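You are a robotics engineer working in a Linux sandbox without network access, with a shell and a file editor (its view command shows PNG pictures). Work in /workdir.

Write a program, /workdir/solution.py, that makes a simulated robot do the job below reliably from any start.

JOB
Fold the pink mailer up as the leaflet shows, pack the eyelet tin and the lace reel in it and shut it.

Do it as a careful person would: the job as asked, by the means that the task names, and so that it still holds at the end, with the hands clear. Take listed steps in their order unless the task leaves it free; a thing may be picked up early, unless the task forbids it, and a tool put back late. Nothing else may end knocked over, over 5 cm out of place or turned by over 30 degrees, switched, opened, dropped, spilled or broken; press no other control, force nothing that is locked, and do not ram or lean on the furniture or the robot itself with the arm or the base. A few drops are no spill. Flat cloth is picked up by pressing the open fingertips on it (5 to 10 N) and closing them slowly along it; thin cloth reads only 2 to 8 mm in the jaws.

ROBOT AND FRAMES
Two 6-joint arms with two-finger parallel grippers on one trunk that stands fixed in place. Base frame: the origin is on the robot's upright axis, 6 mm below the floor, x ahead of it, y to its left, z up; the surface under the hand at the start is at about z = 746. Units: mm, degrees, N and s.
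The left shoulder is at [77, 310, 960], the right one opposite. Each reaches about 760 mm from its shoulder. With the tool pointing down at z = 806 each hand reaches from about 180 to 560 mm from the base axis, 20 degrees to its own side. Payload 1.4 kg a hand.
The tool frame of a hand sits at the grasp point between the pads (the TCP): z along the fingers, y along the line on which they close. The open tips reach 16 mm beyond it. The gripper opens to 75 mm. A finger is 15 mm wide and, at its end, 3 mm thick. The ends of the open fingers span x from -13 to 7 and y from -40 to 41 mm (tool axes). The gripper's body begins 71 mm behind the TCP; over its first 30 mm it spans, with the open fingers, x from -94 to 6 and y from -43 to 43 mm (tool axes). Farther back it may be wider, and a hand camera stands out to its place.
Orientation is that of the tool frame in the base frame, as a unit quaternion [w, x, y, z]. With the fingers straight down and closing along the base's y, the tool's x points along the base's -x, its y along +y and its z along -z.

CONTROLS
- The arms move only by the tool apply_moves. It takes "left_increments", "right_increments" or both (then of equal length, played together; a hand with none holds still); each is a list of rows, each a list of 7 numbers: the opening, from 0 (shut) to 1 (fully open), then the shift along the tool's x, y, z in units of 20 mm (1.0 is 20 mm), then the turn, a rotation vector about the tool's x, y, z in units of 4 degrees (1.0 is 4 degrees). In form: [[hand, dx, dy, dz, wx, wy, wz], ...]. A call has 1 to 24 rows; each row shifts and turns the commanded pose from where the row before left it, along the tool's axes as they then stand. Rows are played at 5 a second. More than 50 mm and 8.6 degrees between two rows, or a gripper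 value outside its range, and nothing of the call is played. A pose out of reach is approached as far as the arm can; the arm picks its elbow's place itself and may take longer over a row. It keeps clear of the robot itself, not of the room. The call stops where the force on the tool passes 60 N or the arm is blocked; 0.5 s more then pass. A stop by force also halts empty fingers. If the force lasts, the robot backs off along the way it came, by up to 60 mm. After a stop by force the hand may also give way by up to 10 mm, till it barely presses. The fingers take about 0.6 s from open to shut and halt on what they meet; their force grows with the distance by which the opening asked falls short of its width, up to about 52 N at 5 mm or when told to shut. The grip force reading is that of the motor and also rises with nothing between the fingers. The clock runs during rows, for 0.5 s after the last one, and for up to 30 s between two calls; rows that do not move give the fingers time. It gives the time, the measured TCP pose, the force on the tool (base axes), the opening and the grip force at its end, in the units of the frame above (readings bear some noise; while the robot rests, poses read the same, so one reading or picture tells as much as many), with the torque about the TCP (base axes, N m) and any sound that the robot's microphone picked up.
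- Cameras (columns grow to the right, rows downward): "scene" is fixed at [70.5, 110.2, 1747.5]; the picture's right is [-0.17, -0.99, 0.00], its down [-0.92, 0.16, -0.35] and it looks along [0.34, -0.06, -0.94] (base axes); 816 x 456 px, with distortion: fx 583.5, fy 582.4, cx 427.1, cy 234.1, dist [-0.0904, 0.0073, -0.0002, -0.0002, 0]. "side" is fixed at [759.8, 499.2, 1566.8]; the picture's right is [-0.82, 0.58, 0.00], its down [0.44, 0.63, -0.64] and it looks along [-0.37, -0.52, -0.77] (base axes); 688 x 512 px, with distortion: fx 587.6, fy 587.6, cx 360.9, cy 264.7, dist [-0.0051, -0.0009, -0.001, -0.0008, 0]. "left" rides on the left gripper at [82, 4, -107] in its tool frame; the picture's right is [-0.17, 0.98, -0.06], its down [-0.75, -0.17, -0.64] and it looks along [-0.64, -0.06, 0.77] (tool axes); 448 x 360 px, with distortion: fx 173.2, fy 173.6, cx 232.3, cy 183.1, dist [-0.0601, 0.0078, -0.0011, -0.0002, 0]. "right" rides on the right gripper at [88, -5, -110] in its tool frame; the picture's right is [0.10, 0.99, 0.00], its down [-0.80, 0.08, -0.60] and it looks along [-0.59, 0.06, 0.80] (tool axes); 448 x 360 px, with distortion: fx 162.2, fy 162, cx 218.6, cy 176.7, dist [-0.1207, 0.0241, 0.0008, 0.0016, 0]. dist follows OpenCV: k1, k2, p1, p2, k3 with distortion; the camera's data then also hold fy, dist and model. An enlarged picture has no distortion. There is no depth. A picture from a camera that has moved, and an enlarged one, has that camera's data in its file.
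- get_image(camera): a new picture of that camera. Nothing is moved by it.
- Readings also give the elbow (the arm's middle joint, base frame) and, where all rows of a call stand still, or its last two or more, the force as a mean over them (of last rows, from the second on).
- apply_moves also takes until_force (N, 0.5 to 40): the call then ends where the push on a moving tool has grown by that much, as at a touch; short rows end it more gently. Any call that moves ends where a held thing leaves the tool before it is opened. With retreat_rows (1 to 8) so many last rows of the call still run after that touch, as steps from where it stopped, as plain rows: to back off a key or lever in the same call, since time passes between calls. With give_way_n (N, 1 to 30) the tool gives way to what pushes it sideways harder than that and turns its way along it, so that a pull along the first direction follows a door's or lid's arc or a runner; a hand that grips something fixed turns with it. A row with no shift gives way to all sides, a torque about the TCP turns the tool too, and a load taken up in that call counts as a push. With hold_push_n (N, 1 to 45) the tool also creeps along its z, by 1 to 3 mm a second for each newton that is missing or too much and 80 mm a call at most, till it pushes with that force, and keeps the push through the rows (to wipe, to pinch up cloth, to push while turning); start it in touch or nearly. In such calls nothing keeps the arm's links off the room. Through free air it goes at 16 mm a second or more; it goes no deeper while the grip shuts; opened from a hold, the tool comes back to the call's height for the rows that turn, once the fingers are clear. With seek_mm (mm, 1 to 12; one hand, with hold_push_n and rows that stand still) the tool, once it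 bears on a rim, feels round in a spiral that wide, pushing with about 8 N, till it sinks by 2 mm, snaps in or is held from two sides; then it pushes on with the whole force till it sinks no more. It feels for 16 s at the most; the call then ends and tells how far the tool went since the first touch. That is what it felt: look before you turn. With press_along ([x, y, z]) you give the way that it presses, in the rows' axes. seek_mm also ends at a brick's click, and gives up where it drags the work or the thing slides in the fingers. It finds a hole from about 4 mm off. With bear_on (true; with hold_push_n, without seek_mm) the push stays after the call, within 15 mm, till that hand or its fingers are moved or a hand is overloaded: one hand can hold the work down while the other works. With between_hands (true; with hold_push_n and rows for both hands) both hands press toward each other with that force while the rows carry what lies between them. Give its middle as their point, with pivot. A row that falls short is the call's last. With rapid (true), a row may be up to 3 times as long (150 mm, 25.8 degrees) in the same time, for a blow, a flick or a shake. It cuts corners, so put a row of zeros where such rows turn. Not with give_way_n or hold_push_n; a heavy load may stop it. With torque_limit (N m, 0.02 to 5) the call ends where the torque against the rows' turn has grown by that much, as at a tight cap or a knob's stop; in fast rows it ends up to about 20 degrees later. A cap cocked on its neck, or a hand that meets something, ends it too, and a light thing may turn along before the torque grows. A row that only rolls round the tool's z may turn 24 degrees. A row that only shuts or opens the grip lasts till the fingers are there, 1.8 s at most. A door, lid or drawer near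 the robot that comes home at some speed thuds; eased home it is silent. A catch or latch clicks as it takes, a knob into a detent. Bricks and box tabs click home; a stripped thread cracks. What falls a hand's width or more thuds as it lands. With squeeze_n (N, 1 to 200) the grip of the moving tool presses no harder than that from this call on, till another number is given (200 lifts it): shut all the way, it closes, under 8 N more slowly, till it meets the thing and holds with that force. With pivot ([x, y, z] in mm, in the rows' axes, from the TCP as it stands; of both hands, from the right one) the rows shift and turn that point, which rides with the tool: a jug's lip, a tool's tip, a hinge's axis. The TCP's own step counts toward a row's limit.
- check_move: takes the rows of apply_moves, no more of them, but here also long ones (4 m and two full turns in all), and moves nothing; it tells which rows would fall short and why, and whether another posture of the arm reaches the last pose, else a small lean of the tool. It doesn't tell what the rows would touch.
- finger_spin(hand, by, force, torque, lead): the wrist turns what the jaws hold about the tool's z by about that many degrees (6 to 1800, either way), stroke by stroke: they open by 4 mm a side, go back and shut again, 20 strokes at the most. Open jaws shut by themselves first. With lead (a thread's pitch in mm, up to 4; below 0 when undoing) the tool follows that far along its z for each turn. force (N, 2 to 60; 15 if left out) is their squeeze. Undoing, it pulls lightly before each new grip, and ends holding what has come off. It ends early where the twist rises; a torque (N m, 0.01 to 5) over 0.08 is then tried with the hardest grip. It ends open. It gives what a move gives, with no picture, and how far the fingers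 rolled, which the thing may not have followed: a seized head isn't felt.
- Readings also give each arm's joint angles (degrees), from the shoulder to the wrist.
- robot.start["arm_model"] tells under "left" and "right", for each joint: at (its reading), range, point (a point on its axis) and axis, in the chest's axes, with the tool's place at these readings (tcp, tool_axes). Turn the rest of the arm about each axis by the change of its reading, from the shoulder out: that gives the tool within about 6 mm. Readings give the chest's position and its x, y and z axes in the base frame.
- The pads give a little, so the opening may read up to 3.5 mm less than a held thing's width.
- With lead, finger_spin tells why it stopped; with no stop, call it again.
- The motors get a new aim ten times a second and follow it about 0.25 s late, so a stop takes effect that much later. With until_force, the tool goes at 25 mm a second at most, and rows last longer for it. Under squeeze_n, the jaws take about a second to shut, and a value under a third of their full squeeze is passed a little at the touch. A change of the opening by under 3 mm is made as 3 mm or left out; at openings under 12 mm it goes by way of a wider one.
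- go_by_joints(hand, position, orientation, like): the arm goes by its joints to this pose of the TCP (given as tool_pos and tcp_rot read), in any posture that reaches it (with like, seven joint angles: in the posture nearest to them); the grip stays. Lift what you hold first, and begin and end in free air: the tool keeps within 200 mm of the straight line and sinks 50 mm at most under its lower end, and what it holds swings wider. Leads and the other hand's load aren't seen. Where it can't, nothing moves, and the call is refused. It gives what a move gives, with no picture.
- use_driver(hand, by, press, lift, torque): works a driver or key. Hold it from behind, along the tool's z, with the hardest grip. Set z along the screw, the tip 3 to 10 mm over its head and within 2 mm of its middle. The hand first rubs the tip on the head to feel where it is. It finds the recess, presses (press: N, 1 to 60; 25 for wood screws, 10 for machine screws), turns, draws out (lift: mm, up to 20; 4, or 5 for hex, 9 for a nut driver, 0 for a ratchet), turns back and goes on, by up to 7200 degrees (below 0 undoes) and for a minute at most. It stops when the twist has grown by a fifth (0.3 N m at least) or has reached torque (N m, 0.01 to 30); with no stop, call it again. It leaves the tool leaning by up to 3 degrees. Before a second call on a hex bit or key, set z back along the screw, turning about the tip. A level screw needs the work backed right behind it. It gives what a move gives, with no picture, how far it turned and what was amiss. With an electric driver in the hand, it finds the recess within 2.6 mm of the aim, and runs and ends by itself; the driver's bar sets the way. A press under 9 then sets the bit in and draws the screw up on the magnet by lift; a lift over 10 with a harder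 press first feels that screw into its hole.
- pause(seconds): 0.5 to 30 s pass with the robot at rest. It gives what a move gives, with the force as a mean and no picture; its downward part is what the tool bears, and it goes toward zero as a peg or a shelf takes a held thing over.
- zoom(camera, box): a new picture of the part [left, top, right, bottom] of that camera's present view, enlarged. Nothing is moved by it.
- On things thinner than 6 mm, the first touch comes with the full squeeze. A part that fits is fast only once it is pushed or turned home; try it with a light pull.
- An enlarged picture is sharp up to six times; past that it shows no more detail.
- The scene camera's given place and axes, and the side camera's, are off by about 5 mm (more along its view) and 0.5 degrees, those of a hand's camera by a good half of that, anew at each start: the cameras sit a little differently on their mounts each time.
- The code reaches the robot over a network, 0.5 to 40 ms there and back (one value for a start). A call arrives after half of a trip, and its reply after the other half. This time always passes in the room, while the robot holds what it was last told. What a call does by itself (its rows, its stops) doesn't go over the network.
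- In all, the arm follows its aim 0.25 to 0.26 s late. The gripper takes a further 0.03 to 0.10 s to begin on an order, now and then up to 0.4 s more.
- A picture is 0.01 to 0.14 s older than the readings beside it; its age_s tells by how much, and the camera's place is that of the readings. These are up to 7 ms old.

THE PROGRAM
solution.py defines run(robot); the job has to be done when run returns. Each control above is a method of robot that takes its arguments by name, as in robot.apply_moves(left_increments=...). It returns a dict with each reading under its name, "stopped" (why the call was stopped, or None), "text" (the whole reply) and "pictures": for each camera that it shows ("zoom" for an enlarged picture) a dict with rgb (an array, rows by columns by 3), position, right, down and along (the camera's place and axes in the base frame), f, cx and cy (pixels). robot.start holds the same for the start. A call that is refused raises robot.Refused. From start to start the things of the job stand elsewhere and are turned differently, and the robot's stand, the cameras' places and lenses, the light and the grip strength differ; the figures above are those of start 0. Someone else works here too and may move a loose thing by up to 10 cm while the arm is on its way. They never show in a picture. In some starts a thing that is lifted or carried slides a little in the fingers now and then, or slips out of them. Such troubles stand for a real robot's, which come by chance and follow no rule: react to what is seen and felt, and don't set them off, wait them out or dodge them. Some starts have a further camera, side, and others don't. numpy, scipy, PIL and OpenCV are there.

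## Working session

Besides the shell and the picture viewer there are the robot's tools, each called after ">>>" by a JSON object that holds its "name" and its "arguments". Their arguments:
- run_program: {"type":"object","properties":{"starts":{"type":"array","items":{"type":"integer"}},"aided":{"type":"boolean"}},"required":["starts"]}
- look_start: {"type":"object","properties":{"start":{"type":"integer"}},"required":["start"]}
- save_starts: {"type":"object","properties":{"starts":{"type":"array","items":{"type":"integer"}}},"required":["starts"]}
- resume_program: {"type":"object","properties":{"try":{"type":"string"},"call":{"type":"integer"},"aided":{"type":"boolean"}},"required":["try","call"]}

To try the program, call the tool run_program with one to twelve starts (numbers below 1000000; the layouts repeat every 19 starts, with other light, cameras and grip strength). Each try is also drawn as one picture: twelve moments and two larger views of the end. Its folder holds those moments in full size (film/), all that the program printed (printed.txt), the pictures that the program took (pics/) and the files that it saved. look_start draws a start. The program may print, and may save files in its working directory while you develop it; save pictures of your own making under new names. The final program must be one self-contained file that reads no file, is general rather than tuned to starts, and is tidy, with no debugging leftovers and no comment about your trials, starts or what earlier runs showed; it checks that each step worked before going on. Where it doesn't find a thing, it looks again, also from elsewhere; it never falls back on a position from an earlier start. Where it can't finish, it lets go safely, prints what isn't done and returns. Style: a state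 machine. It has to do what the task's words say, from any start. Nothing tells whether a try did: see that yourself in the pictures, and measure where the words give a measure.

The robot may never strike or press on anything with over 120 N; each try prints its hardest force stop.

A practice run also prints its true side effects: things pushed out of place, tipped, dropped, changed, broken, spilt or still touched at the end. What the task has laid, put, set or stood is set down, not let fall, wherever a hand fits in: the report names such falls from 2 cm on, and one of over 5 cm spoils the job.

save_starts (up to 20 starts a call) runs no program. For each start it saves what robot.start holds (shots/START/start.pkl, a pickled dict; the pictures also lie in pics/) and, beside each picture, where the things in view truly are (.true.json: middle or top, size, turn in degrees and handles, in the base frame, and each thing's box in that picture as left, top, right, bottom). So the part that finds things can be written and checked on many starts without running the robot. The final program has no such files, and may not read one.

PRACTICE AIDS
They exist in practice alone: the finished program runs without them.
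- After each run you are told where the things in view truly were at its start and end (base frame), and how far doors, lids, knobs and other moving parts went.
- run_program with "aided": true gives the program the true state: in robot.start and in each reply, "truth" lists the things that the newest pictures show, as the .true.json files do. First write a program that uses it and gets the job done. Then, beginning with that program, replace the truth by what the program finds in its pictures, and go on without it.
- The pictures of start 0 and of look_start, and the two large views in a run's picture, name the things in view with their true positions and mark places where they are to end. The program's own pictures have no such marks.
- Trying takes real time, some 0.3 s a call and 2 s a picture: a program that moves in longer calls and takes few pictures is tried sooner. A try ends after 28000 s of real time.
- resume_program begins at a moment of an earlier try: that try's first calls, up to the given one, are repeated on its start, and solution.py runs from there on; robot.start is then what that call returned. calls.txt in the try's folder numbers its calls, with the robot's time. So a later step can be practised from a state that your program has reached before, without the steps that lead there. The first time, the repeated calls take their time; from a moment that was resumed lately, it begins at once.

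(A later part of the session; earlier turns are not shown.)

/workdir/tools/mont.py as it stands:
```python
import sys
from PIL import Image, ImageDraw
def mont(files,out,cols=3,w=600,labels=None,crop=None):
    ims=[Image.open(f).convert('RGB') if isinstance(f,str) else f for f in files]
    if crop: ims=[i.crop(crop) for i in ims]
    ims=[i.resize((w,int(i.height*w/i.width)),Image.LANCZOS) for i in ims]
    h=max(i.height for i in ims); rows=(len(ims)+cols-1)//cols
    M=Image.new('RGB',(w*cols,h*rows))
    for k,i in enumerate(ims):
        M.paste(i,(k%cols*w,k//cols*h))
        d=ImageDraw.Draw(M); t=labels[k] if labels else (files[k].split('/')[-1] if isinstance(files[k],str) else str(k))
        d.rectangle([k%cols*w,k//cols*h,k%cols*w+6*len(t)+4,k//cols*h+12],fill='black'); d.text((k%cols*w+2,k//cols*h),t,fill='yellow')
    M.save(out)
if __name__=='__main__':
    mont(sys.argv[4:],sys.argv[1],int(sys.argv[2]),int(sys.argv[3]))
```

```bash
cd /workdir && cat src/z_run.py src/i_room.py
```

```text
# ---------------------------------------------------------------- the state machine

# What a state does, how to tell that it is done, the creases that it moves, how often it is tried,
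# for how many states from this one on the mailer's place is chosen, and whether the work can go on without it.
State = namedtuple('State', 'act done moves tries plans optional', defaults=((), 4, 1, False))


def at_least(**least):
    return lambda job: all(job.angles[name] >= angle for name, angle in least.items())


def either(*tests):
    return lambda job: any(test(job) for test in tests)


def side_states(hand):
    """The states that fold one side of the mailer, with the hand of that side."""
    def by_hand(act):
        return lambda job: act(job, job.body.arms[hand])

    def folded(panel, angle, or_else):
        return either(at_least(**{f'{hand} {panel}': angle}), or_else), [f'{hand} {panel}']

    def creased(job):
        return job.angles[wall[1]] + job.angles[wall[2]] >= (25 if job.angles[wall[0]] >= 35 else 75)

    wall = [f'{hand} {panel}' for panel in ('outer', 'top', 'inner')]
    locked = at_least(**{wall[0]: 82})
    return {
        'back ear': State(by_hand(fold_back_ear), *folded('back ear', 75, at_least(back=20)), 6, 3),
        'front ear': State(by_hand(fold_front_ear), *folded('front ear', 62, creased)),
        'outer wall': State(by_hand(lift_side_wall), either(creased, locked), wall),
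        'inner wall': State(by_hand(lock_side_wall), locked, wall + ['back'], 5),
        'tab': State(by_hand(press_tab_home), lambda job: hand in job.clicked, ['back'], 1, optional=True),
        'wing': State(by_hand(fold_wing), *folded('wing', 84, at_least(flap=25))),
    }


def packing(name):
    return State(lambda job: pack(job, name), lambda job: name in job.packed, tries=7, plans=0)


SHUT = at_least(lid=74, flap=72)
LEFT, RIGHT = side_states('left'), side_states('right')
STATES = {
    'find the blank': State(survey, lambda job: job.mailer is not None, plans=0),
    'fold a first ear': State(fold_first_ear, either(LEFT['back ear'].done, RIGHT['back ear'].done),
                              ['left back ear', 'right back ear'], 8),
    'fold the left back ear': LEFT['back ear'],
    'fold the right back ear': RIGHT['back ear'],
    'set the base down': State(set_base_down, lambda job: job.angles['base'] < 10, ['base'], 6, 0),
    'raise the back wall': State(raise_back_wall, either(at_least(back=30), at_least(front=65)), ['back'], 6),
    'lift the front wall': State(raise_front_wall, at_least(front=30), ['base', 'front', 'back']),
    'steady the back wall': State(raise_back_wall, either(at_least(back=43), at_least(front=65)), ['back'], 1, optional=True),
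    'stand the front wall up': State(fold_front_wall, at_least(front=74), ['front'], plans=9),
    'fold the right front ear': RIGHT['front ear'],
    'fold the left front ear': LEFT['front ear'],
    'raise the left outer wall': LEFT['outer wall'],
    'lock the left inner wall': LEFT['inner wall'],
    'press the left tab home': LEFT['tab'],
    'raise the right outer wall': RIGHT['outer wall'],
    'lock the right inner wall': RIGHT['inner wall'],
    'press the right tab home': RIGHT['tab']._replace(tries=2),
    'press the left tab again': LEFT['tab']._replace(tries=2),
    'pack the eyelet tin': packing('eyelet tin'),
    'pack the lace reel': packing('lace reel'),
    'fold the left wing': LEFT['wing'],
    'fold the right wing': RIGHT['wing'],
    'stand the lid up': State(open_lid, either(lambda job: job.angles['lid'] < 34, SHUT), ['lid', 'flap'], 6),
    'crease the tuck flap': State(crease_flap, at_least(flap=33), ['flap']),
    'shut the lid': State(tuck_flap, SHUT, ['lid', 'flap'], 5),
    'press the lid home': State(press_lid_home, at_least(lid=90), ['lid'], 1, optional=True),
}


def states_left(job):
    return [name for name, state in STATES.items()
            if not (state.done(job) or state.optional and job.tries[name] >= state.tries)]


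def unless_done(state):
    return lambda job: state.done(job) or state.act(job)


def preparations(job, state):
    """The names and acts of what has to come before a state: finding things, moving them aside, shifting the mailer."""
    if job.mailer is not None and not all(job.things.values()):
        yield 'look for the things', seek_things
    if not state.plans:
        return
    coming = [STATES[name] for name in states_left(job)[:1 if job.failures else state.plans]]
    rehearsal = Rehearsal(job, *(unless_done(later) for later in coming for _ in range(2) if later.plans))
    spot, back = job.mailer, inverse(job.mailer)
    if handles(job) and (margin := rehearsal.margin()) < 4 + 3 * job.failures:
        better, better_margin = best_spot(job, rehearsal)
        spot = better if better_margin > margin + 3 else spot
    card = job.card()
    low = card[card[:, 2] < job.table.height + THING_HEIGHT + 6]
    zone = np.vstack([apply(spot @ back, rehearsal.low_points()), *(apply(pose @ back, low) for pose in way_to(job, spot, 8))])
    for name, thing in job.loose_things().items():
        behind_lid = job.angles['back'] < 60 and abs(thing.place[1] - HOME[1]) < 170
        if behind_lid or np.linalg.norm((zone - thing.place)[:, :2], axis=1).min() < THING_RADIUS[name] + 4:
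            yield f'move the {name} aside', lambda job, name=name: set_aside(job, name, np.vstack([zone, low]))
    if spot is not job.mailer:
        yield 'shift the mailer', lambda job: shift_mailer(job, spot)
    if job.angles['back'] < 8 and np.linalg.norm(job.mailer[:3, 3] - job.calibrated_at) > 70:
        yield 'calibrate anew', lambda job: calibrate(job, job.mailer)


def let_go(job):
    """Eases both hands off whatever they touch, and draws them back and up."""
    body = job.body
    for _ in range(3):
        with contextlib.suppress(Trouble, job.robot.Refused):
            body.forget_moves()
            for arm in body.arms.values():
                arm.to(point=TIP, grip=max(arm.width + 7, 26), rows=3)
                with contextlib.suppress(Trouble):
                    arm.by(-40 * arm.goal[:3, 2] @ arm.work[:3, :3], pace=10)
                with contextlib.suppress(Trouble):
                    arm.by(70 * EZ)
            body.play(squeeze_n=200)
            return


def perform(job, name, act, moves):
    """Carries an act out and looks at what came of it."""
    try:
        act(job)
        job.look(moves)
    except (Trouble, job.robot.Refused) as trouble:
        print(f'{name}: {trouble}')
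        let_go(job)
        if job.mailer is not None:
            with contextlib.suppress(Trouble, job.robot.Refused):
                job.look(moves)


def work(job):
    """The machine's state is always the first one that the cameras don't show as done."""
    tries = job.tries
    while (left := states_left(job)) and tries[name := left[0]] < STATES[name].tries:
        state, job.failures = STATES[name], tries[name]
        for step, act in preparations(job, state):
            if tries[name, tries[name], step] < 3:
                tries[name, tries[name], step] += 1
                perform(job, step, act, ())
                break
        else:
            perform(job, name, state.act, state.moves)
            tries[name] += 1
    if left:
        print('Not done: ' + ', '.join(left))
    else:
        print('The mailer is folded, packed and shut.', *(f'Its {hand} tab gave no click.' for hand in set(HANDS) - job.clicked))


def run(robot):
    work(Job(robot))


# ---------------------------------------------------------------- making room for a step

HOME = vec(390, -30)
AMPLE = 10
LEAST_ELBOW = 46
THING_RADIUS = {'lace reel': 27, 'eyelet tin': 38}
ON_TABLE = vec((-40, 60, 0), (-40, -60, 0), (40, 78, 0), (40, -78, 0))


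class DryArm(Arm):
    """An arm that only notes where its moves end."""

    def __init__(self, arm):
        vars(self).update(vars(arm), queue=[], stop=None)

    def pose(self):
        return self.goal

    def holds(self, least, most):
        return True

    def add(self, goal, force, _):
        self.goal, self.force = goal, force
        self.queue.append(self.stop)

    def to(self, *where, **how):
        super().to(*where, **how)
        self.stop = self.queue[-1] = (self, self.goal, self.point, self.force, self.work)


class Rehearsal(Job):
    """A step that is gone through without moving, to tell by how many millimetres it clears its limits."""

    def __init__(self, job, *acts, avoid=()):
        vars(self).update(vars(job), body=self, angles=dict(job.angles), things=dict(job.things),
                          clicked=set(job.clicked), news='click')
        self.arms = {hand: DryArm(arm) for hand, arm in job.body.arms.items()}
        self.left, self.right = self.arms.values()
        self.avoid, self.stages, self.shapes = avoid, {}, {}
        for act in acts:
            act(self)
            self.stand_back(self.left, self.right)
            self.play()
        self.stages, self.shapes = list(self.stages.values()), np.unique(np.vstack(list(self.shapes.values())).round(), axis=0)

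    def play(self, **_):
        paths = [arm.queue or [arm.stop] for arm in self.arms.values()]
        for row in range(max(map(len, paths))):
            stops = [stop for path in paths if (stop := path[min(row, len(path) - 1)])]
            self.stages[tuple(map(id, stops))] = stops
        self.shapes[(*self.angles.values(), *self.mailer.flat)] = self.card()
        self.left.queue, self.right.queue = [], []

    def stand_back(self, *arms):
        for arm in arms:
            arm.stop = None
            arm.queue.append(None)

    def pause(self, *_):
        pass

    glance = pause

    def stage_margin(self, stops, motion):
        margins, both = [AMPLE], []
        for arm, goal, point, force, work in stops:
            q, room = arm.joints_at(motion @ goal)
            read = arm.read_joints(q)[0]
            middles, radii = arm.balls(q)
            both.append((middles, radii))
            margins += [2 * room + 4, q[2] - LEAST_ELBOW, (self.table.gaps(middles) - radii).min() + 12,
                        chest_gap(arm_balls(arm.hand, read + arm.yielding(read, point, force))) - CHEST_ROOM - 4]
            if len(self.avoid):
                margins.append((cdist(middles, apply(work, self.avoid)).min(1) - radii).min())
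        return min(margins + [arm_gap(*both) + 4] if len(both) == 2 else margins)

    def arm_margin(self, margin, floor, motion=np.eye(4)):
        """The least of a margin and those of the arms; the reckoning ends as soon as it is under the floor."""
        for index, stops in enumerate(list(self.stages)):
            if margin <= floor:
                break
            if (less := self.stage_margin(stops, motion)) < margin:
                margin = less
                self.stages.insert(0, self.stages.pop(index))
        return margin

    def margin(self, floor=-np.inf, motion=np.eye(4)):
        """The margin of card and arms, with the mailer moved."""
        return self.arm_margin(min(self.table.gaps(apply(motion, self.shapes)).min() + 3,
                                   self.table.inset(apply(motion @ self.mailer, ON_TABLE)).min()), floor, motion)

    def low_points(self):
        """Points where card or a hand comes as low as the things' tops."""
        hands = [apply(goal, HAND_BALLS[:, :3]) + HAND_BALLS[:, 3:] * unit((x, y, -1))
                 for stops in self.stages for _, goal, *_ in stops for x in (-1, 1) for y in (-1, 1)]
        points = np.vstack([self.shapes, *hands])
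        return points[points[:, 2] < self.table.height + THING_HEIGHT + 6]


def choose(options, cost, margin):
    """The option whose margin, less its cost, is greatest, and that margin."""
    best = (-np.inf, None, -np.inf)
    for option in sorted(options, key=cost):
        floor = best[0] + cost(option)
        if floor >= AMPLE:
            break
        if (value := min(margin(option, floor), AMPLE)) > floor:
            best = (value - cost(option), option, value)
    return best[1:]


def raised_card(job):
    card = job.card()
    return card[card[:, 2] > job.table.height + 14]


def way_to(job, spot, count):
    return [blend(job.mailer, spot, share, vec(60, 0, 0)) for share in np.arange(1, count + 1) / count]


def best_spot(job, rehearsal):
    """The mailer's pose that suits a step best of those that it can be slid to, and its margin."""
    card, back = job.card(), inverse(job.mailer)
    now = min(job.table.gaps(card).min(), -2)

    def margin(spot, floor):
        value = rehearsal.margin(floor, spot @ back)
        for pose in way_to(job, spot, 6) if value > floor else ():
            value = min(value, job.table.gaps(apply(pose @ back, card)).min() - now + 15)
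        return value

    spots = [frame(turn(yaw * EZ), (x, y, job.mailer[2, 3]))
             for x in range(260, 441, 10) for y in range(-210, 151, 20) for yaw in range(-35, 36, 5)]
    return choose(spots, lambda spot: np.linalg.norm(spot[:2, 3] - HOME) / 25 + 8 * abs(spot[1, 0]), margin)


def pull_blank(job, spot):
    """Draws the flat blank nearer, with the fingertips on the table behind its side walls."""
    arms = job.left, job.right
    for arm in arms:
        arm.to((64, 170 * arm.sign, 90), across(arm, 30), CORNER, 0, pace=40)
        arm.to((64, 170 * arm.sign, 8))
    job.body.play()
    for arm in arms:
        arm.to((62, 170 * arm.sign, -2), force=-EZ, pace=3)
        arm.to((45, 170 * arm.sign, -3), force=(-3, 0, -6), pace=4)
    for pose in way_to(job, spot, 4):
        job.set_mailer(pose)
        for arm in arms:
            arm.to((45, 170 * arm.sign, -3), force=(-3, 0, -6), pace=7)
        job.body.play()
    for arm in arms:
        arm.to(arm.place() + 8 * EX, rows=2)
        let_up(arm)


def fold_first_ear(job):
    """Folds the back ear that is easier to reach where the blank lies, or first draws the blank nearer."""
    def cost(option):
        (_, hold, heading, back), pull = option
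        return hold[0] / 30 + abs(heading) / 20 + abs(back) / 4 + (pull and 5 + pull / 30)

    def margin(option, floor):
        spot = job.mailer @ frame(origin=-option[1] * EX)
        on_table = job.table.inset(apply(spot, ON_TABLE)).min() if option[1] else AMPLE
        return rehearsal(*option[0]).arm_margin(on_table, floor, spot @ inverse(job.mailer))

    @functools.cache
    def rehearsal(hand, *stance):
        return Rehearsal(job, lambda dry: fold_back_ear(dry, dry.arms[hand], *stance))

    stances = itertools.product(HANDS, ((0, 50), (30, 70), (80, 60)), (0, -25, 25, -50, 50), (0, -10, 12))
    ((hand, *stance), pull), _ = choose(itertools.product(stances, (0, 40, 60, 80, 100, 130)), cost, margin)
    if pull:
        pull_blank(job, job.mailer @ frame(origin=-pull * EX))
    else:
        fold_back_ear(job, job.body.arms[hand], *stance)


def slide_mailer(job, spot, hand, lean):
    """Slides the mailer over the table by its front wall or, with the hand leaning back, by a back ear."""
    arm = job.body.arms[hand]
    if lean is None:
        hold_front_wall(job, arm)
    else:
        take_back_ear(job, arm, lean)
    arm.by(4 * EZ, rows=2)
    held = inverse(job.mailer) @ arm.goal
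    for pose in way_to(job, spot, 4):
        job.set_mailer(pose)
        arm.to(apply(held, arm.point), held[:3, :3], pace=8, swing=2)
    arm.by(-3 * EZ, rows=2)
    job.body.play()
    leave_pinch(arm)


def handles(job):
    """The ways to take hold of the mailer."""
    if job.angles['front'] > 70:
        return [(hand, None) for hand in HANDS if job.angles['lid'] < 25 and not 20 < job.angles[hand + ' outer'] < 80]
    return [(hand, lean) for hand in HANDS for lean in (0, 15, 30) if job.angles[hand + ' back ear'] > 70]


def shift_mailer(job, spot):
    handle, _ = choose(handles(job), lambda handle: (handle[1] or 0) / 15,
                       lambda handle, floor: Rehearsal(job, lambda dry: slide_mailer(dry, spot, *handle)).arm_margin(AMPLE, floor))
    slide_mailer(job, spot, *handle)


# ---------------------------------------------------------------- moving and packing the things

GRASP = vec(0, 0, 10)
PACK_LEAN = 35
Grasp = namedtuple('Grasp', 'hand heading lean width askew')


def shoulder_bearing(hand, place):
    return np.degrees(np.arctan2(place[1] - 300 * SIGN[hand], place[0] - 60))


def grasps(job, name, leans):
    """The ways to take a thing that are within reach. The tin squares itself up in jaws that are a little askew."""
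    thing = job.things[name]
    for hand, lean, off in itertools.product(HANDS, leans, range(-180, 180, 10)):
        heading, askew, width = (thing.yaw + off + 180) % 360 - 180, 0, 49
        if 'tin' in name:
            askew, width = abs((off + 45) % 90 - 45), 42 if abs(cos(off)) > 0.7 else 60
        grasp, arm = Grasp(hand, heading, lean, width * thing.scale, askew), job.body.arms[hand]
        rotation = turn(heading * EZ) @ across(arm, lean)
        if askew <= (20 if width < 50 else 0) and abs(heading - shoulder_bearing(hand, thing.place)) < 100:
            if arm.joints_at(frame(rotation, thing.place + 10 * EZ - rotation @ GRASP))[1] > -8:
                yield grasp


def awkwardness(grasp, place):
    return (abs(grasp.heading - shoulder_bearing(grasp.hand, place)) / 40 + grasp.askew / 5 + abs(grasp.lean - 30) / 10
            + 4 * (grasp.width > 55) - SIGN[grasp.hand] * place[1] / 100)


def over(arm, place, heading, lean, height, **how):
    """Queues bringing the jaws to a thing's place on the table, or so much higher."""
    arm.work = np.eye(4)
    low = 1.5 + (CORNER - GRASP) @ vec(sin(lean), 0, cos(lean))
    arm.to(place + (low + height) * EZ, turn(heading * EZ) @ across(arm, lean), GRASP, **how)


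def carry_low(job, name, grasp, place, heading):
    """Queues carrying a thing close over the table."""
    arm, start = job.body.arms[grasp.hand], job.things[name].place
    way = np.linspace(start, place, 30)
    gaps = [np.linalg.norm(way - thing.place, axis=1) - 35 for other, thing in job.loose_things().items() if other != name]
    height = np.interp(np.min([job.table.gaps(way), *gaps]), (-30, -10, 35, 36), (48, 30, 30, 14))
    for share in np.linspace(0, 1, 5):
        over(arm, start + share * (place - start), grasp.heading + share * (heading - grasp.heading), grasp.lean, height, pace=20)


def fetch_margin(job, name, grasp, place, heading, floor):
    def act(dry):
        for height in (60, 0):
            over(dry.arms[grasp.hand], job.things[name].place, grasp.heading, grasp.lean, height)
        carry_low(dry, name, grasp, place, heading)

    fingers = job.things[name].place + np.outer((-42, 42), turn(grasp.heading * EZ) @ EY)
    return Rehearsal(job, act, avoid=raised_card(job)).arm_margin(job.table.gaps(fingers).min() + 8, floor)


def pick_up(job, name, grasp):
    """Looks at the thing once more from over it, and takes it."""
    body, arm, thing = job.body, job.body.arms[grasp.hand], job.things[name]
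    park(body, job.other(arm))
    over(arm, thing.place, grasp.heading, grasp.lean, 60, grip=74, pace=40)
    arm.to()
    body.play(squeeze_n=200)
    near = find_thing(job.hand_view(arm), job.table, name, thing.place, 90)
    if near.match < FAIR_MATCH or np.linalg.norm(near.place - thing.place) > 15:
        job.things[name] = None
        raise Trouble(f'the {name} is no longer where it lay')
    job.things[name] = near
    over(arm, near.place, grasp.heading, grasp.lean, 24)
    body.play()
    over(arm, near.place + arm.lag() / 2, grasp.heading, grasp.lean, 0, pace=8)
    arm.to(grip=0, rows=7)
    body.play(squeeze_n=18)
    if not arm.holds(grasp.width - 9, grasp.width + 7):
        raise Trouble(f'the {arm.hand} fingers missed the {name}')


def carry_out(job, name, grasp):
    """Plays the queued moves of a hand that holds a thing."""
    job.body.play(loaded=True)
    if not job.body.arms[grasp.hand].holds(grasp.width - 10, grasp.width + 8):
        raise Trouble(f'the {name} has slipped')


def side_places(job, name, hand, zone):
    """A few places for a thing on one side of the mailer, and the worth of each."""
    start, s = job.things[name].place, SIGN[hand]
    places = vec(*itertools.product(range(280, 651, 10), HOME[1] + s * np.arange(190, 461, 10), [start[2]]))
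    zone = np.vstack([zone, *(DOT_POINTS + (*HOME + (x, 0), start[2]) for x in (-30, 30))])
    room = np.min([job.table.gaps(places) - 45, job.table.inset(places) - 45, cdist(places, zone).min(1) - 50,
                   *(np.linalg.norm(places - thing.place, axis=1) - 100
                     for other, thing in job.loose_things().items() if other != name)], 0)
    far = np.linalg.norm(places[:, :2] - HOME - (110, 260 * s), axis=1) + 0.3 * np.linalg.norm(places - start, axis=1)
    worth = np.minimum(room, AMPLE) - far / 25
    for _ in range(4):
        place = places[worth.argmax()]
        yield place, worth.max() + min(job.table.gaps(np.linspace(start, place, 30)).min() + 30, 0)
        worth[np.linalg.norm(places - place, axis=1) < 50] = -1e3


def set_aside(job, name, zone):
    """Puts a thing where it is clear of these points and easy to take."""
    places = {hand: list(side_places(job, name, hand, zone)) for hand in HANDS}
    ways = [(grasp, place, shoulder_bearing(grasp.hand, place) - 45 * SIGN[grasp.hand] * (grasp.width > 55), worth)
            for grasp in grasps(job, name, (10, 20, 30, 38, 45)) for place, worth in places[grasp.hand]]
    if not ways:
        raise Trouble(f'the {name} is out of reach')
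    (grasp, place, heading, _), _ = choose(ways, lambda way: awkwardness(way[0], job.things[name].place) - way[3] + AMPLE,
                                           lambda way, floor: fetch_margin(job, name, *way[:3], floor))
    arm = job.body.arms[grasp.hand]
    pick_up(job, name, grasp)
    carry_low(job, name, grasp, place, heading)
    over(arm, place, heading, grasp.lean, 0, pace=7)
    carry_out(job, name, grasp)
    arm.to(grip=74, rows=4)
    arm.by(60 * EZ)
    job.things[name] = job.things[name]._replace(place=place, yaw=heading + 90 * (grasp.width > 55))
    job.moved_aside.add(name)


def pack_grasp(job, name, tray):
    """The best grasp from which a thing can go straight into a tray at this pose, and its margin."""
    place = job.things[name].place
    return choose([grasp for grasp in grasps(job, name, [PACK_LEAN]) if grasp.width < 55 or 'reel' in name],
                  lambda grasp: awkwardness(grasp, place),
                  lambda grasp, floor: fetch_margin(job, name, grasp, *beside(tray, grasp.hand), floor))


def beside(tray, hand):
    return apply(tray, (-5, 185 * SIGN[hand], -CARD / 2)), turn_of(tray[:3, :3])[2]


def pack(job, name):
    """Lowers a thing into the free half of the tray. The hand leans toward the middle to stay clear of the wall."""
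    grasp, margin = pack_grasp(job, name, job.mailer)
    if grasp is None or margin < -3 and name not in job.moved_aside:
        set_aside(job, name, job.card())
        return
    arm = job.body.arms[grasp.hand]
    side = -np.sign(sum(job.packed.values())) or arm.sign
    pick_up(job, name, grasp)
    carry_low(job, name, grasp, *beside(job.mailer, grasp.hand))
    carry_out(job, name, grasp)
    arm.work, y = job.mailer, side * (52 - arm.width / 2)
    arm.to((-5, 140 * arm.sign, 92))
    arm.to((0, y, 90), across(arm, PACK_LEAN, -8 * side * arm.sign))
    arm.to((2, y, 45), pace=15)
    carry_out(job, name, grasp)
    arm.to(vec(2, y, 19) + arm.lag() / 2, pace=7)
    carry_out(job, name, grasp)
    arm.to(grip=arm.width + 7, rows=4)
    arm.by(25 * EZ, pace=8)
    arm.to((-5, y, 95))
    arm.to((-15, 200 * arm.sign, 105), across(arm, PACK_LEAN))
    job.things[name] = job.things[name]._replace(place=apply(job.mailer, (2, y, 0)))
```

```bash
cd /workdir && ls runs/086_start10 && grep -n MARK runs/086_start10/log.txt | head; sed -n '1,200p' runs/086_start10/log.txt | cut -c1-230 | tail -40
```

```text
calls.txt
film
film.png
log.txt
look_172.pkl
mark_139.pkl
mark_172.pkl
pics
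printed.txt
solution.py
1:MARK 139 fold a first ear t=166
15:MARK 172 end t=207
MARK 139 fold a first ear t=166
  choose fold_first_ear (('left', (0, 50), 0, 0), 0) m=6 1s
fold_bac r 0,-50,1 off -6,-3,-3 F 0.0,0.0,-14.0 w45 |     ==  142 [1. 1. 0.] -0  
lift_edg l 75,128,5 off 1,1,2 F 0.0,0.0,0.0 w0 |     ==  145 [1. 1. 0.] -0  
lift_edg l 75,124,-2 off 0,5,0 F 0.0,0.0,-6.0 w0 |     ==  148 [1. 1. 0.] -0  
lift_edg l 75,118,-3 off 1,-2,1 F -0.0,-5.0,-3.0 w0 |     ==  151 [1. 1. 0.] -0  
lift_edg l 75,116,12 off 1,-24,3 F -0.0,-5.1,-0.4 w0 |     ==  154 [1. 1. 0.] -0  
push_ove l 75,129,10 off -0,0,1 F 0.0,0.0,0.0 w0 |     ==  157 [1. 1. 0.] -0  
push_ove l 75,119,10 off 1,-16,6 F -0.0,-4.0,0.0 w0 |     ==  160 [1. 1. 0.] -0  
push_ove l 75,40,5 off 1,-3,-4 F -0.0,-0.6,-5.8 w0 |     ==  163 [1. 1. 0.] -0  
fold_bac l 51,226,130 off -1,0,-2 F 0.0,0.0,0.0 w0 |     ==  167 [1. 1. 0.] -0  
  see 172 (382,28,5) lbe=1 rbe=4
  thing 172 reel 0.93 [ 500. -290.] 1
  thing 172  tin 0.80 [659. 297.] 56
MARK 172 end t=207
```

```bash
cd /workdir && python3 tools/sum.py 077_start10 | cut -c1-200; for r in runs/07[0-7]_start*; do echo $r $(grep -A8 -E '^MARK.*(first ear|back ear)' $r/log.txt | grep -E '^MARK|see' | sed -E 's/MARK [0-9]+ //; s/ t=.*//; s/ +see [0-9]+ //' | awk '/ear/{n=$0; getline; print n, $0; next}' | sed -E 's/fold (a|the) //; s/ back ear//; s/ ear//' | tr '\n' ';' | cut -c1-400); done
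```

```text
## 077_start10 left: ['lift the front wall'] front=83 back=45 lfe=102 lbe=100 lo=18 lt=3 li=35 rfe=91 rbe=91 ro=8
0 find blank (472,36,4) reel 0.94 [638 -152] -1 tin 0.82 [660 298] 59; 58 move lace reel aside | R h19 l30 w50 a0 to [500 -290] 8 m=9 (472,36,4); 69 fold a first ear | ((L,(0,50),0,0),100) (382,29,5) 
runs/070_start4 left (369,-30,-0) lbe=106;right (370,-30,-0) rbe=104;
runs/070_start7
runs/070_start9 left (335,-97,-9) lbe=-2 ro=-10 TRUE ro=0;left (334,-89,-8) lbe=-0 TRUE ro=0;left (334,-82,-6) lbe=-2 TRUE ro=0;left (334,-77,-6) lbe=-2 TRUE ro=0;left (334,-75,-6) lbe=-1 TRUE ro=0;left (333,-70,-5) lbe=-0 TRUE ro=0;
runs/070_start95 left (330,-16,-11) lbe=105;right (330,-16,-11) rbe=102;
runs/071_start17
runs/071_start3
runs/071_start4
runs/071_start7
runs/071_start9
runs/071_start95
runs/072_start9 left fold the left back;
runs/073_start9
runs/074_start9
runs/075_start9
runs/076_start14
runs/076_start17
runs/076_start28
runs/076_start3
runs/076_start9
runs/077_start1 first fold the left;
runs/077_start10 first (382,29,5) lbe=2 rbe=4;first fold a first ear;first fold a first ear;first fold a first ear;first fold the right;
runs/077_start11 first (387,-38,-13) lbe=2 rbe=-0;first fold the left;
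runs/077_start15 first fold the left;
runs/077_start18 first fold the right;
runs/077_start4 first (378,-26,8) lbe=2 rbe=1;first fold the right;
runs/077_start7 first fold the left;left (313,-30,-0) lbe=105;
runs/077_start9 first fold the left;
```

```bash
cd /workdir && python3 tools/sum.py 077_start10 | fold -w 220; python3 tools/sum.py 077_start4 0 220 | fold -w 220;  python3 tools/sum.py 077_start11 0 200 | fold -w 220
```

```text
## 077_start10 left: ['lift the front wall'] front=83 back=45 lfe=102 lbe=100 lo=18 lt=3 li=35 rfe=91 rbe=91 ro=8
0 find blank (472,36,4) reel 0.94 [638 -152] -1 tin 0.82 [660 298] 59; 58 move lace reel aside | R h19 l30 w50 a0 to [500 -290] 8 m=9 (472,36,4); 69 fold a first ear | ((L,(0,50),0,0),100) (382,29,5) lbe=2 rbe=4; 84 cali
brate anew (382,28,5); 139 fold a first ear | ((L,(0,50),0,0),0) m=6 (381,28,5) lbe=2 rbe=1; 165 fold a first ear | ((L,(0,50),0,0),0) m=6 (381,28,5) lbe=2 rbe=1; 190 fold a first ear | ((L,(0,50),0,0),0) m=6 (382,28,5) 
lbe=2 rbe=1; 217 fold a first ear | ((L,(0,50),0,0),0) m=6 (381,28,5) lbe=3 rbe=1; 242 fold a first ear | ((L,(0,50),0,0),0) m=7 (382,28,5) lbe=-1 rbe=1; 269 fold a first ear | ((L,(0,50),0,0),0) m=6 (382,28,5) lbe=2 rbe
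=1; 294 fold a first ear | ((L,(0,50),0,0),0) m=6 (382,28,5) lbe=104 rbe=1 | (360,-50,0); 323 shift | (L,15) (362,-47,0) lbe=90; 334 calibrate anew (363,-47,0); 389 fold R back ear (363,-47,0) rbe=106; 406 raise back (36
3,-48,0) back=19 flap=10 rbe=92; 418 raise back (363,-48,0) back=35; 430 lift front (364,-48,1) base=-3 front=48 | (410,-30,-5) m=9; 446 shift | (R,0) (411,-32,-5); 457 stand front up (410,-32,-5) front=83; 469 fold R fr
ont ear (407,-31,-4) front=83 rfe=103; 488 fold L front ear (404,-33,-4) front=83 lfe=104 rfe=93; 508 raise L outer (399,-47,-5) base=35 front=79 lbe=82 lo=49 lt=47 li=-0 POSE [8 3 29] -0 tilt 36; 525 set base down (388,
-60,4) base=36 front=69 flap=10 lo=41 POSE [9 3 30] -0 tilt 38; 532 set base down (383,-60,5) base=-1 lbe=92; 539 stand front up (383,-60,5) front=82 | (410,-10,-5); 551 shift | (L,None) (409,-17,-10) base=35 front=77 lb
e=78 lo=53 POSE [9 2 29] -1 tilt 36; 564 set base down (407,-15,-10) base=-1 lbe=94; 571 lock L inner (407,-19,-8) back=87 rw=8 ro=42 TRUE lid=0 rw=0 ro=0 POSE [-4 1 0] -2 tilt 0 [stopped in row 16 (L hand): held thing L
 tool; (422,136,-19) base=88 front=35 back=146 lbe=76 lw=-16 lo=149 lt=114 li=41 rbe=124 rw=42 TRUE front=76 back=55 lw=1 lo=89 rbe=91 POSE [-27 8 154] 5 tilt 56; 593 set base down (367,122,20) base=3 front=23 flap=20 lb
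e=118 lo=107 lt=72 li=13 rfe=51 rw=0 ro=20 TRUE front=77 flap=0 lfe=83 lo=54 POSE [-52 45 52] -71 tilt 40 | (390,-30,0) m=-2; 600 shift | (L,0) !! L fingers missed card in slide_mailer>take_back_ear>pinch (366,88,20) lfe
=76 lo=65 lt=58 li=-9 rfe=9 TRUE front=83 flap=0 lfe=96 lo=33 POSE [-49 53 49] -73 tilt 38 | (390,-30,0) m=-3; 612 lift front !! arms would meet in check_apart (385,84,33) base=-7 front=-0 rfe=-1 rw=22 ro=8 rt=-14 ri=-16
 TRUE flap=0 lfe=97 lo=19 rw=0 POSE [-63 58 37] -71 tilt 50 | (390,-30,0) m=7; 622 shift | (L,0) (397,-2,28) base=0 lo=69 rw=-4 ro=-8 TRUE front=67 flap=0 lfe=102 lbe=100 lo=26 POSE [-38 68 39] -83 tilt 54 | (390,-30,0) 
m=-3; 633 lift front !! arms would meet in check_apart (397,-22,33) base=-2 front=-6 lfe=72 rw=8 TRUE flap=0 lfe=102 lo=18 rw=1 POSE [-42 64 35] -81 tilt 45 | (390,-30,0) m=-2; 643 lift front !! arms would meet in check_
apart (381,-68,42) base=-4 front=-15 lid=16 lfe=114 lo=53 lt=66 TRUE lid=0 flap=0 rfe=91 rbe=91 rw=1 POSE [-78 61 35] -68 tilt 45; 653 end
## 077_start4 left: ['set the base down'] front=80 back=19 lbe=88 rbe=82
0 find blank (435,-17,9) reel 0.93 [616 -181] 2 tin 0.75 [682 291] 61 err [-3 1]; 59 move lace reel aside | R h12 l30 w50 a0 to [510 -280] 8 (435,-17,9) reel LOST; 72 seek (435,-17,9); 81 seek (435,-17,9); 89 seek (435,-
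17,9); 98 fold a first ear | ((L,(0,50),0,0),60) m=4 (378,-26,8) lbe=2 rbe=1; 114 seek (378,-26,8); 122 fold a first ear | ((L,(0,50),0,0),0) m=2 (378,-26,8) lbe=104 rbe=-2 | (360,-50,-5); 152 shift | (L,15) (360,-51,-5)
 lbe=92; 164 calibrate anew (360,-51,-5); 220 fold R back ear (361,-51,-5) rbe=103
## 077_start11 left: ['raise the right outer wall'] front=84 back=50 lfe=88 lbe=89 lo=48 lt=44 li=65 rfe=92 rbe=91
0 find blank (421,-46,-13) reel 0.94 [665 124] -1 tin 0.83 [500 -258] 8; 58 move lace reel aside | L h-21 l45 w47 a0 to [570 170] 5 (421,-46,-13); 69 fold a first ear | ((R,(0,50),0,0),40) (387,-38,-13) lbe=2 rbe=-0; 84 
fold a first ear | ((R,(0,50),0,0),0) (387,-37,-13) lbe=1 rbe=103 | (330,-50,5) m=9; 113 shift | (R,0) (331,-53,5) rbe=93; 124 calibrate anew (331,-52,5); 179 fold L back ear (331,-53,5) lbe=103; 197 raise back (330,-53,
4) back=23
```

```bash
cd /workdir && python3 tools/mont.py v/m.png 2 640 runs/086_start10/pics/175_left.png runs/086_start10/pics/176_zoom.png runs/086_start10/pics/173_zoom.png runs/086_start10/pics/189_zoom.png
```

```text
(no output)
```

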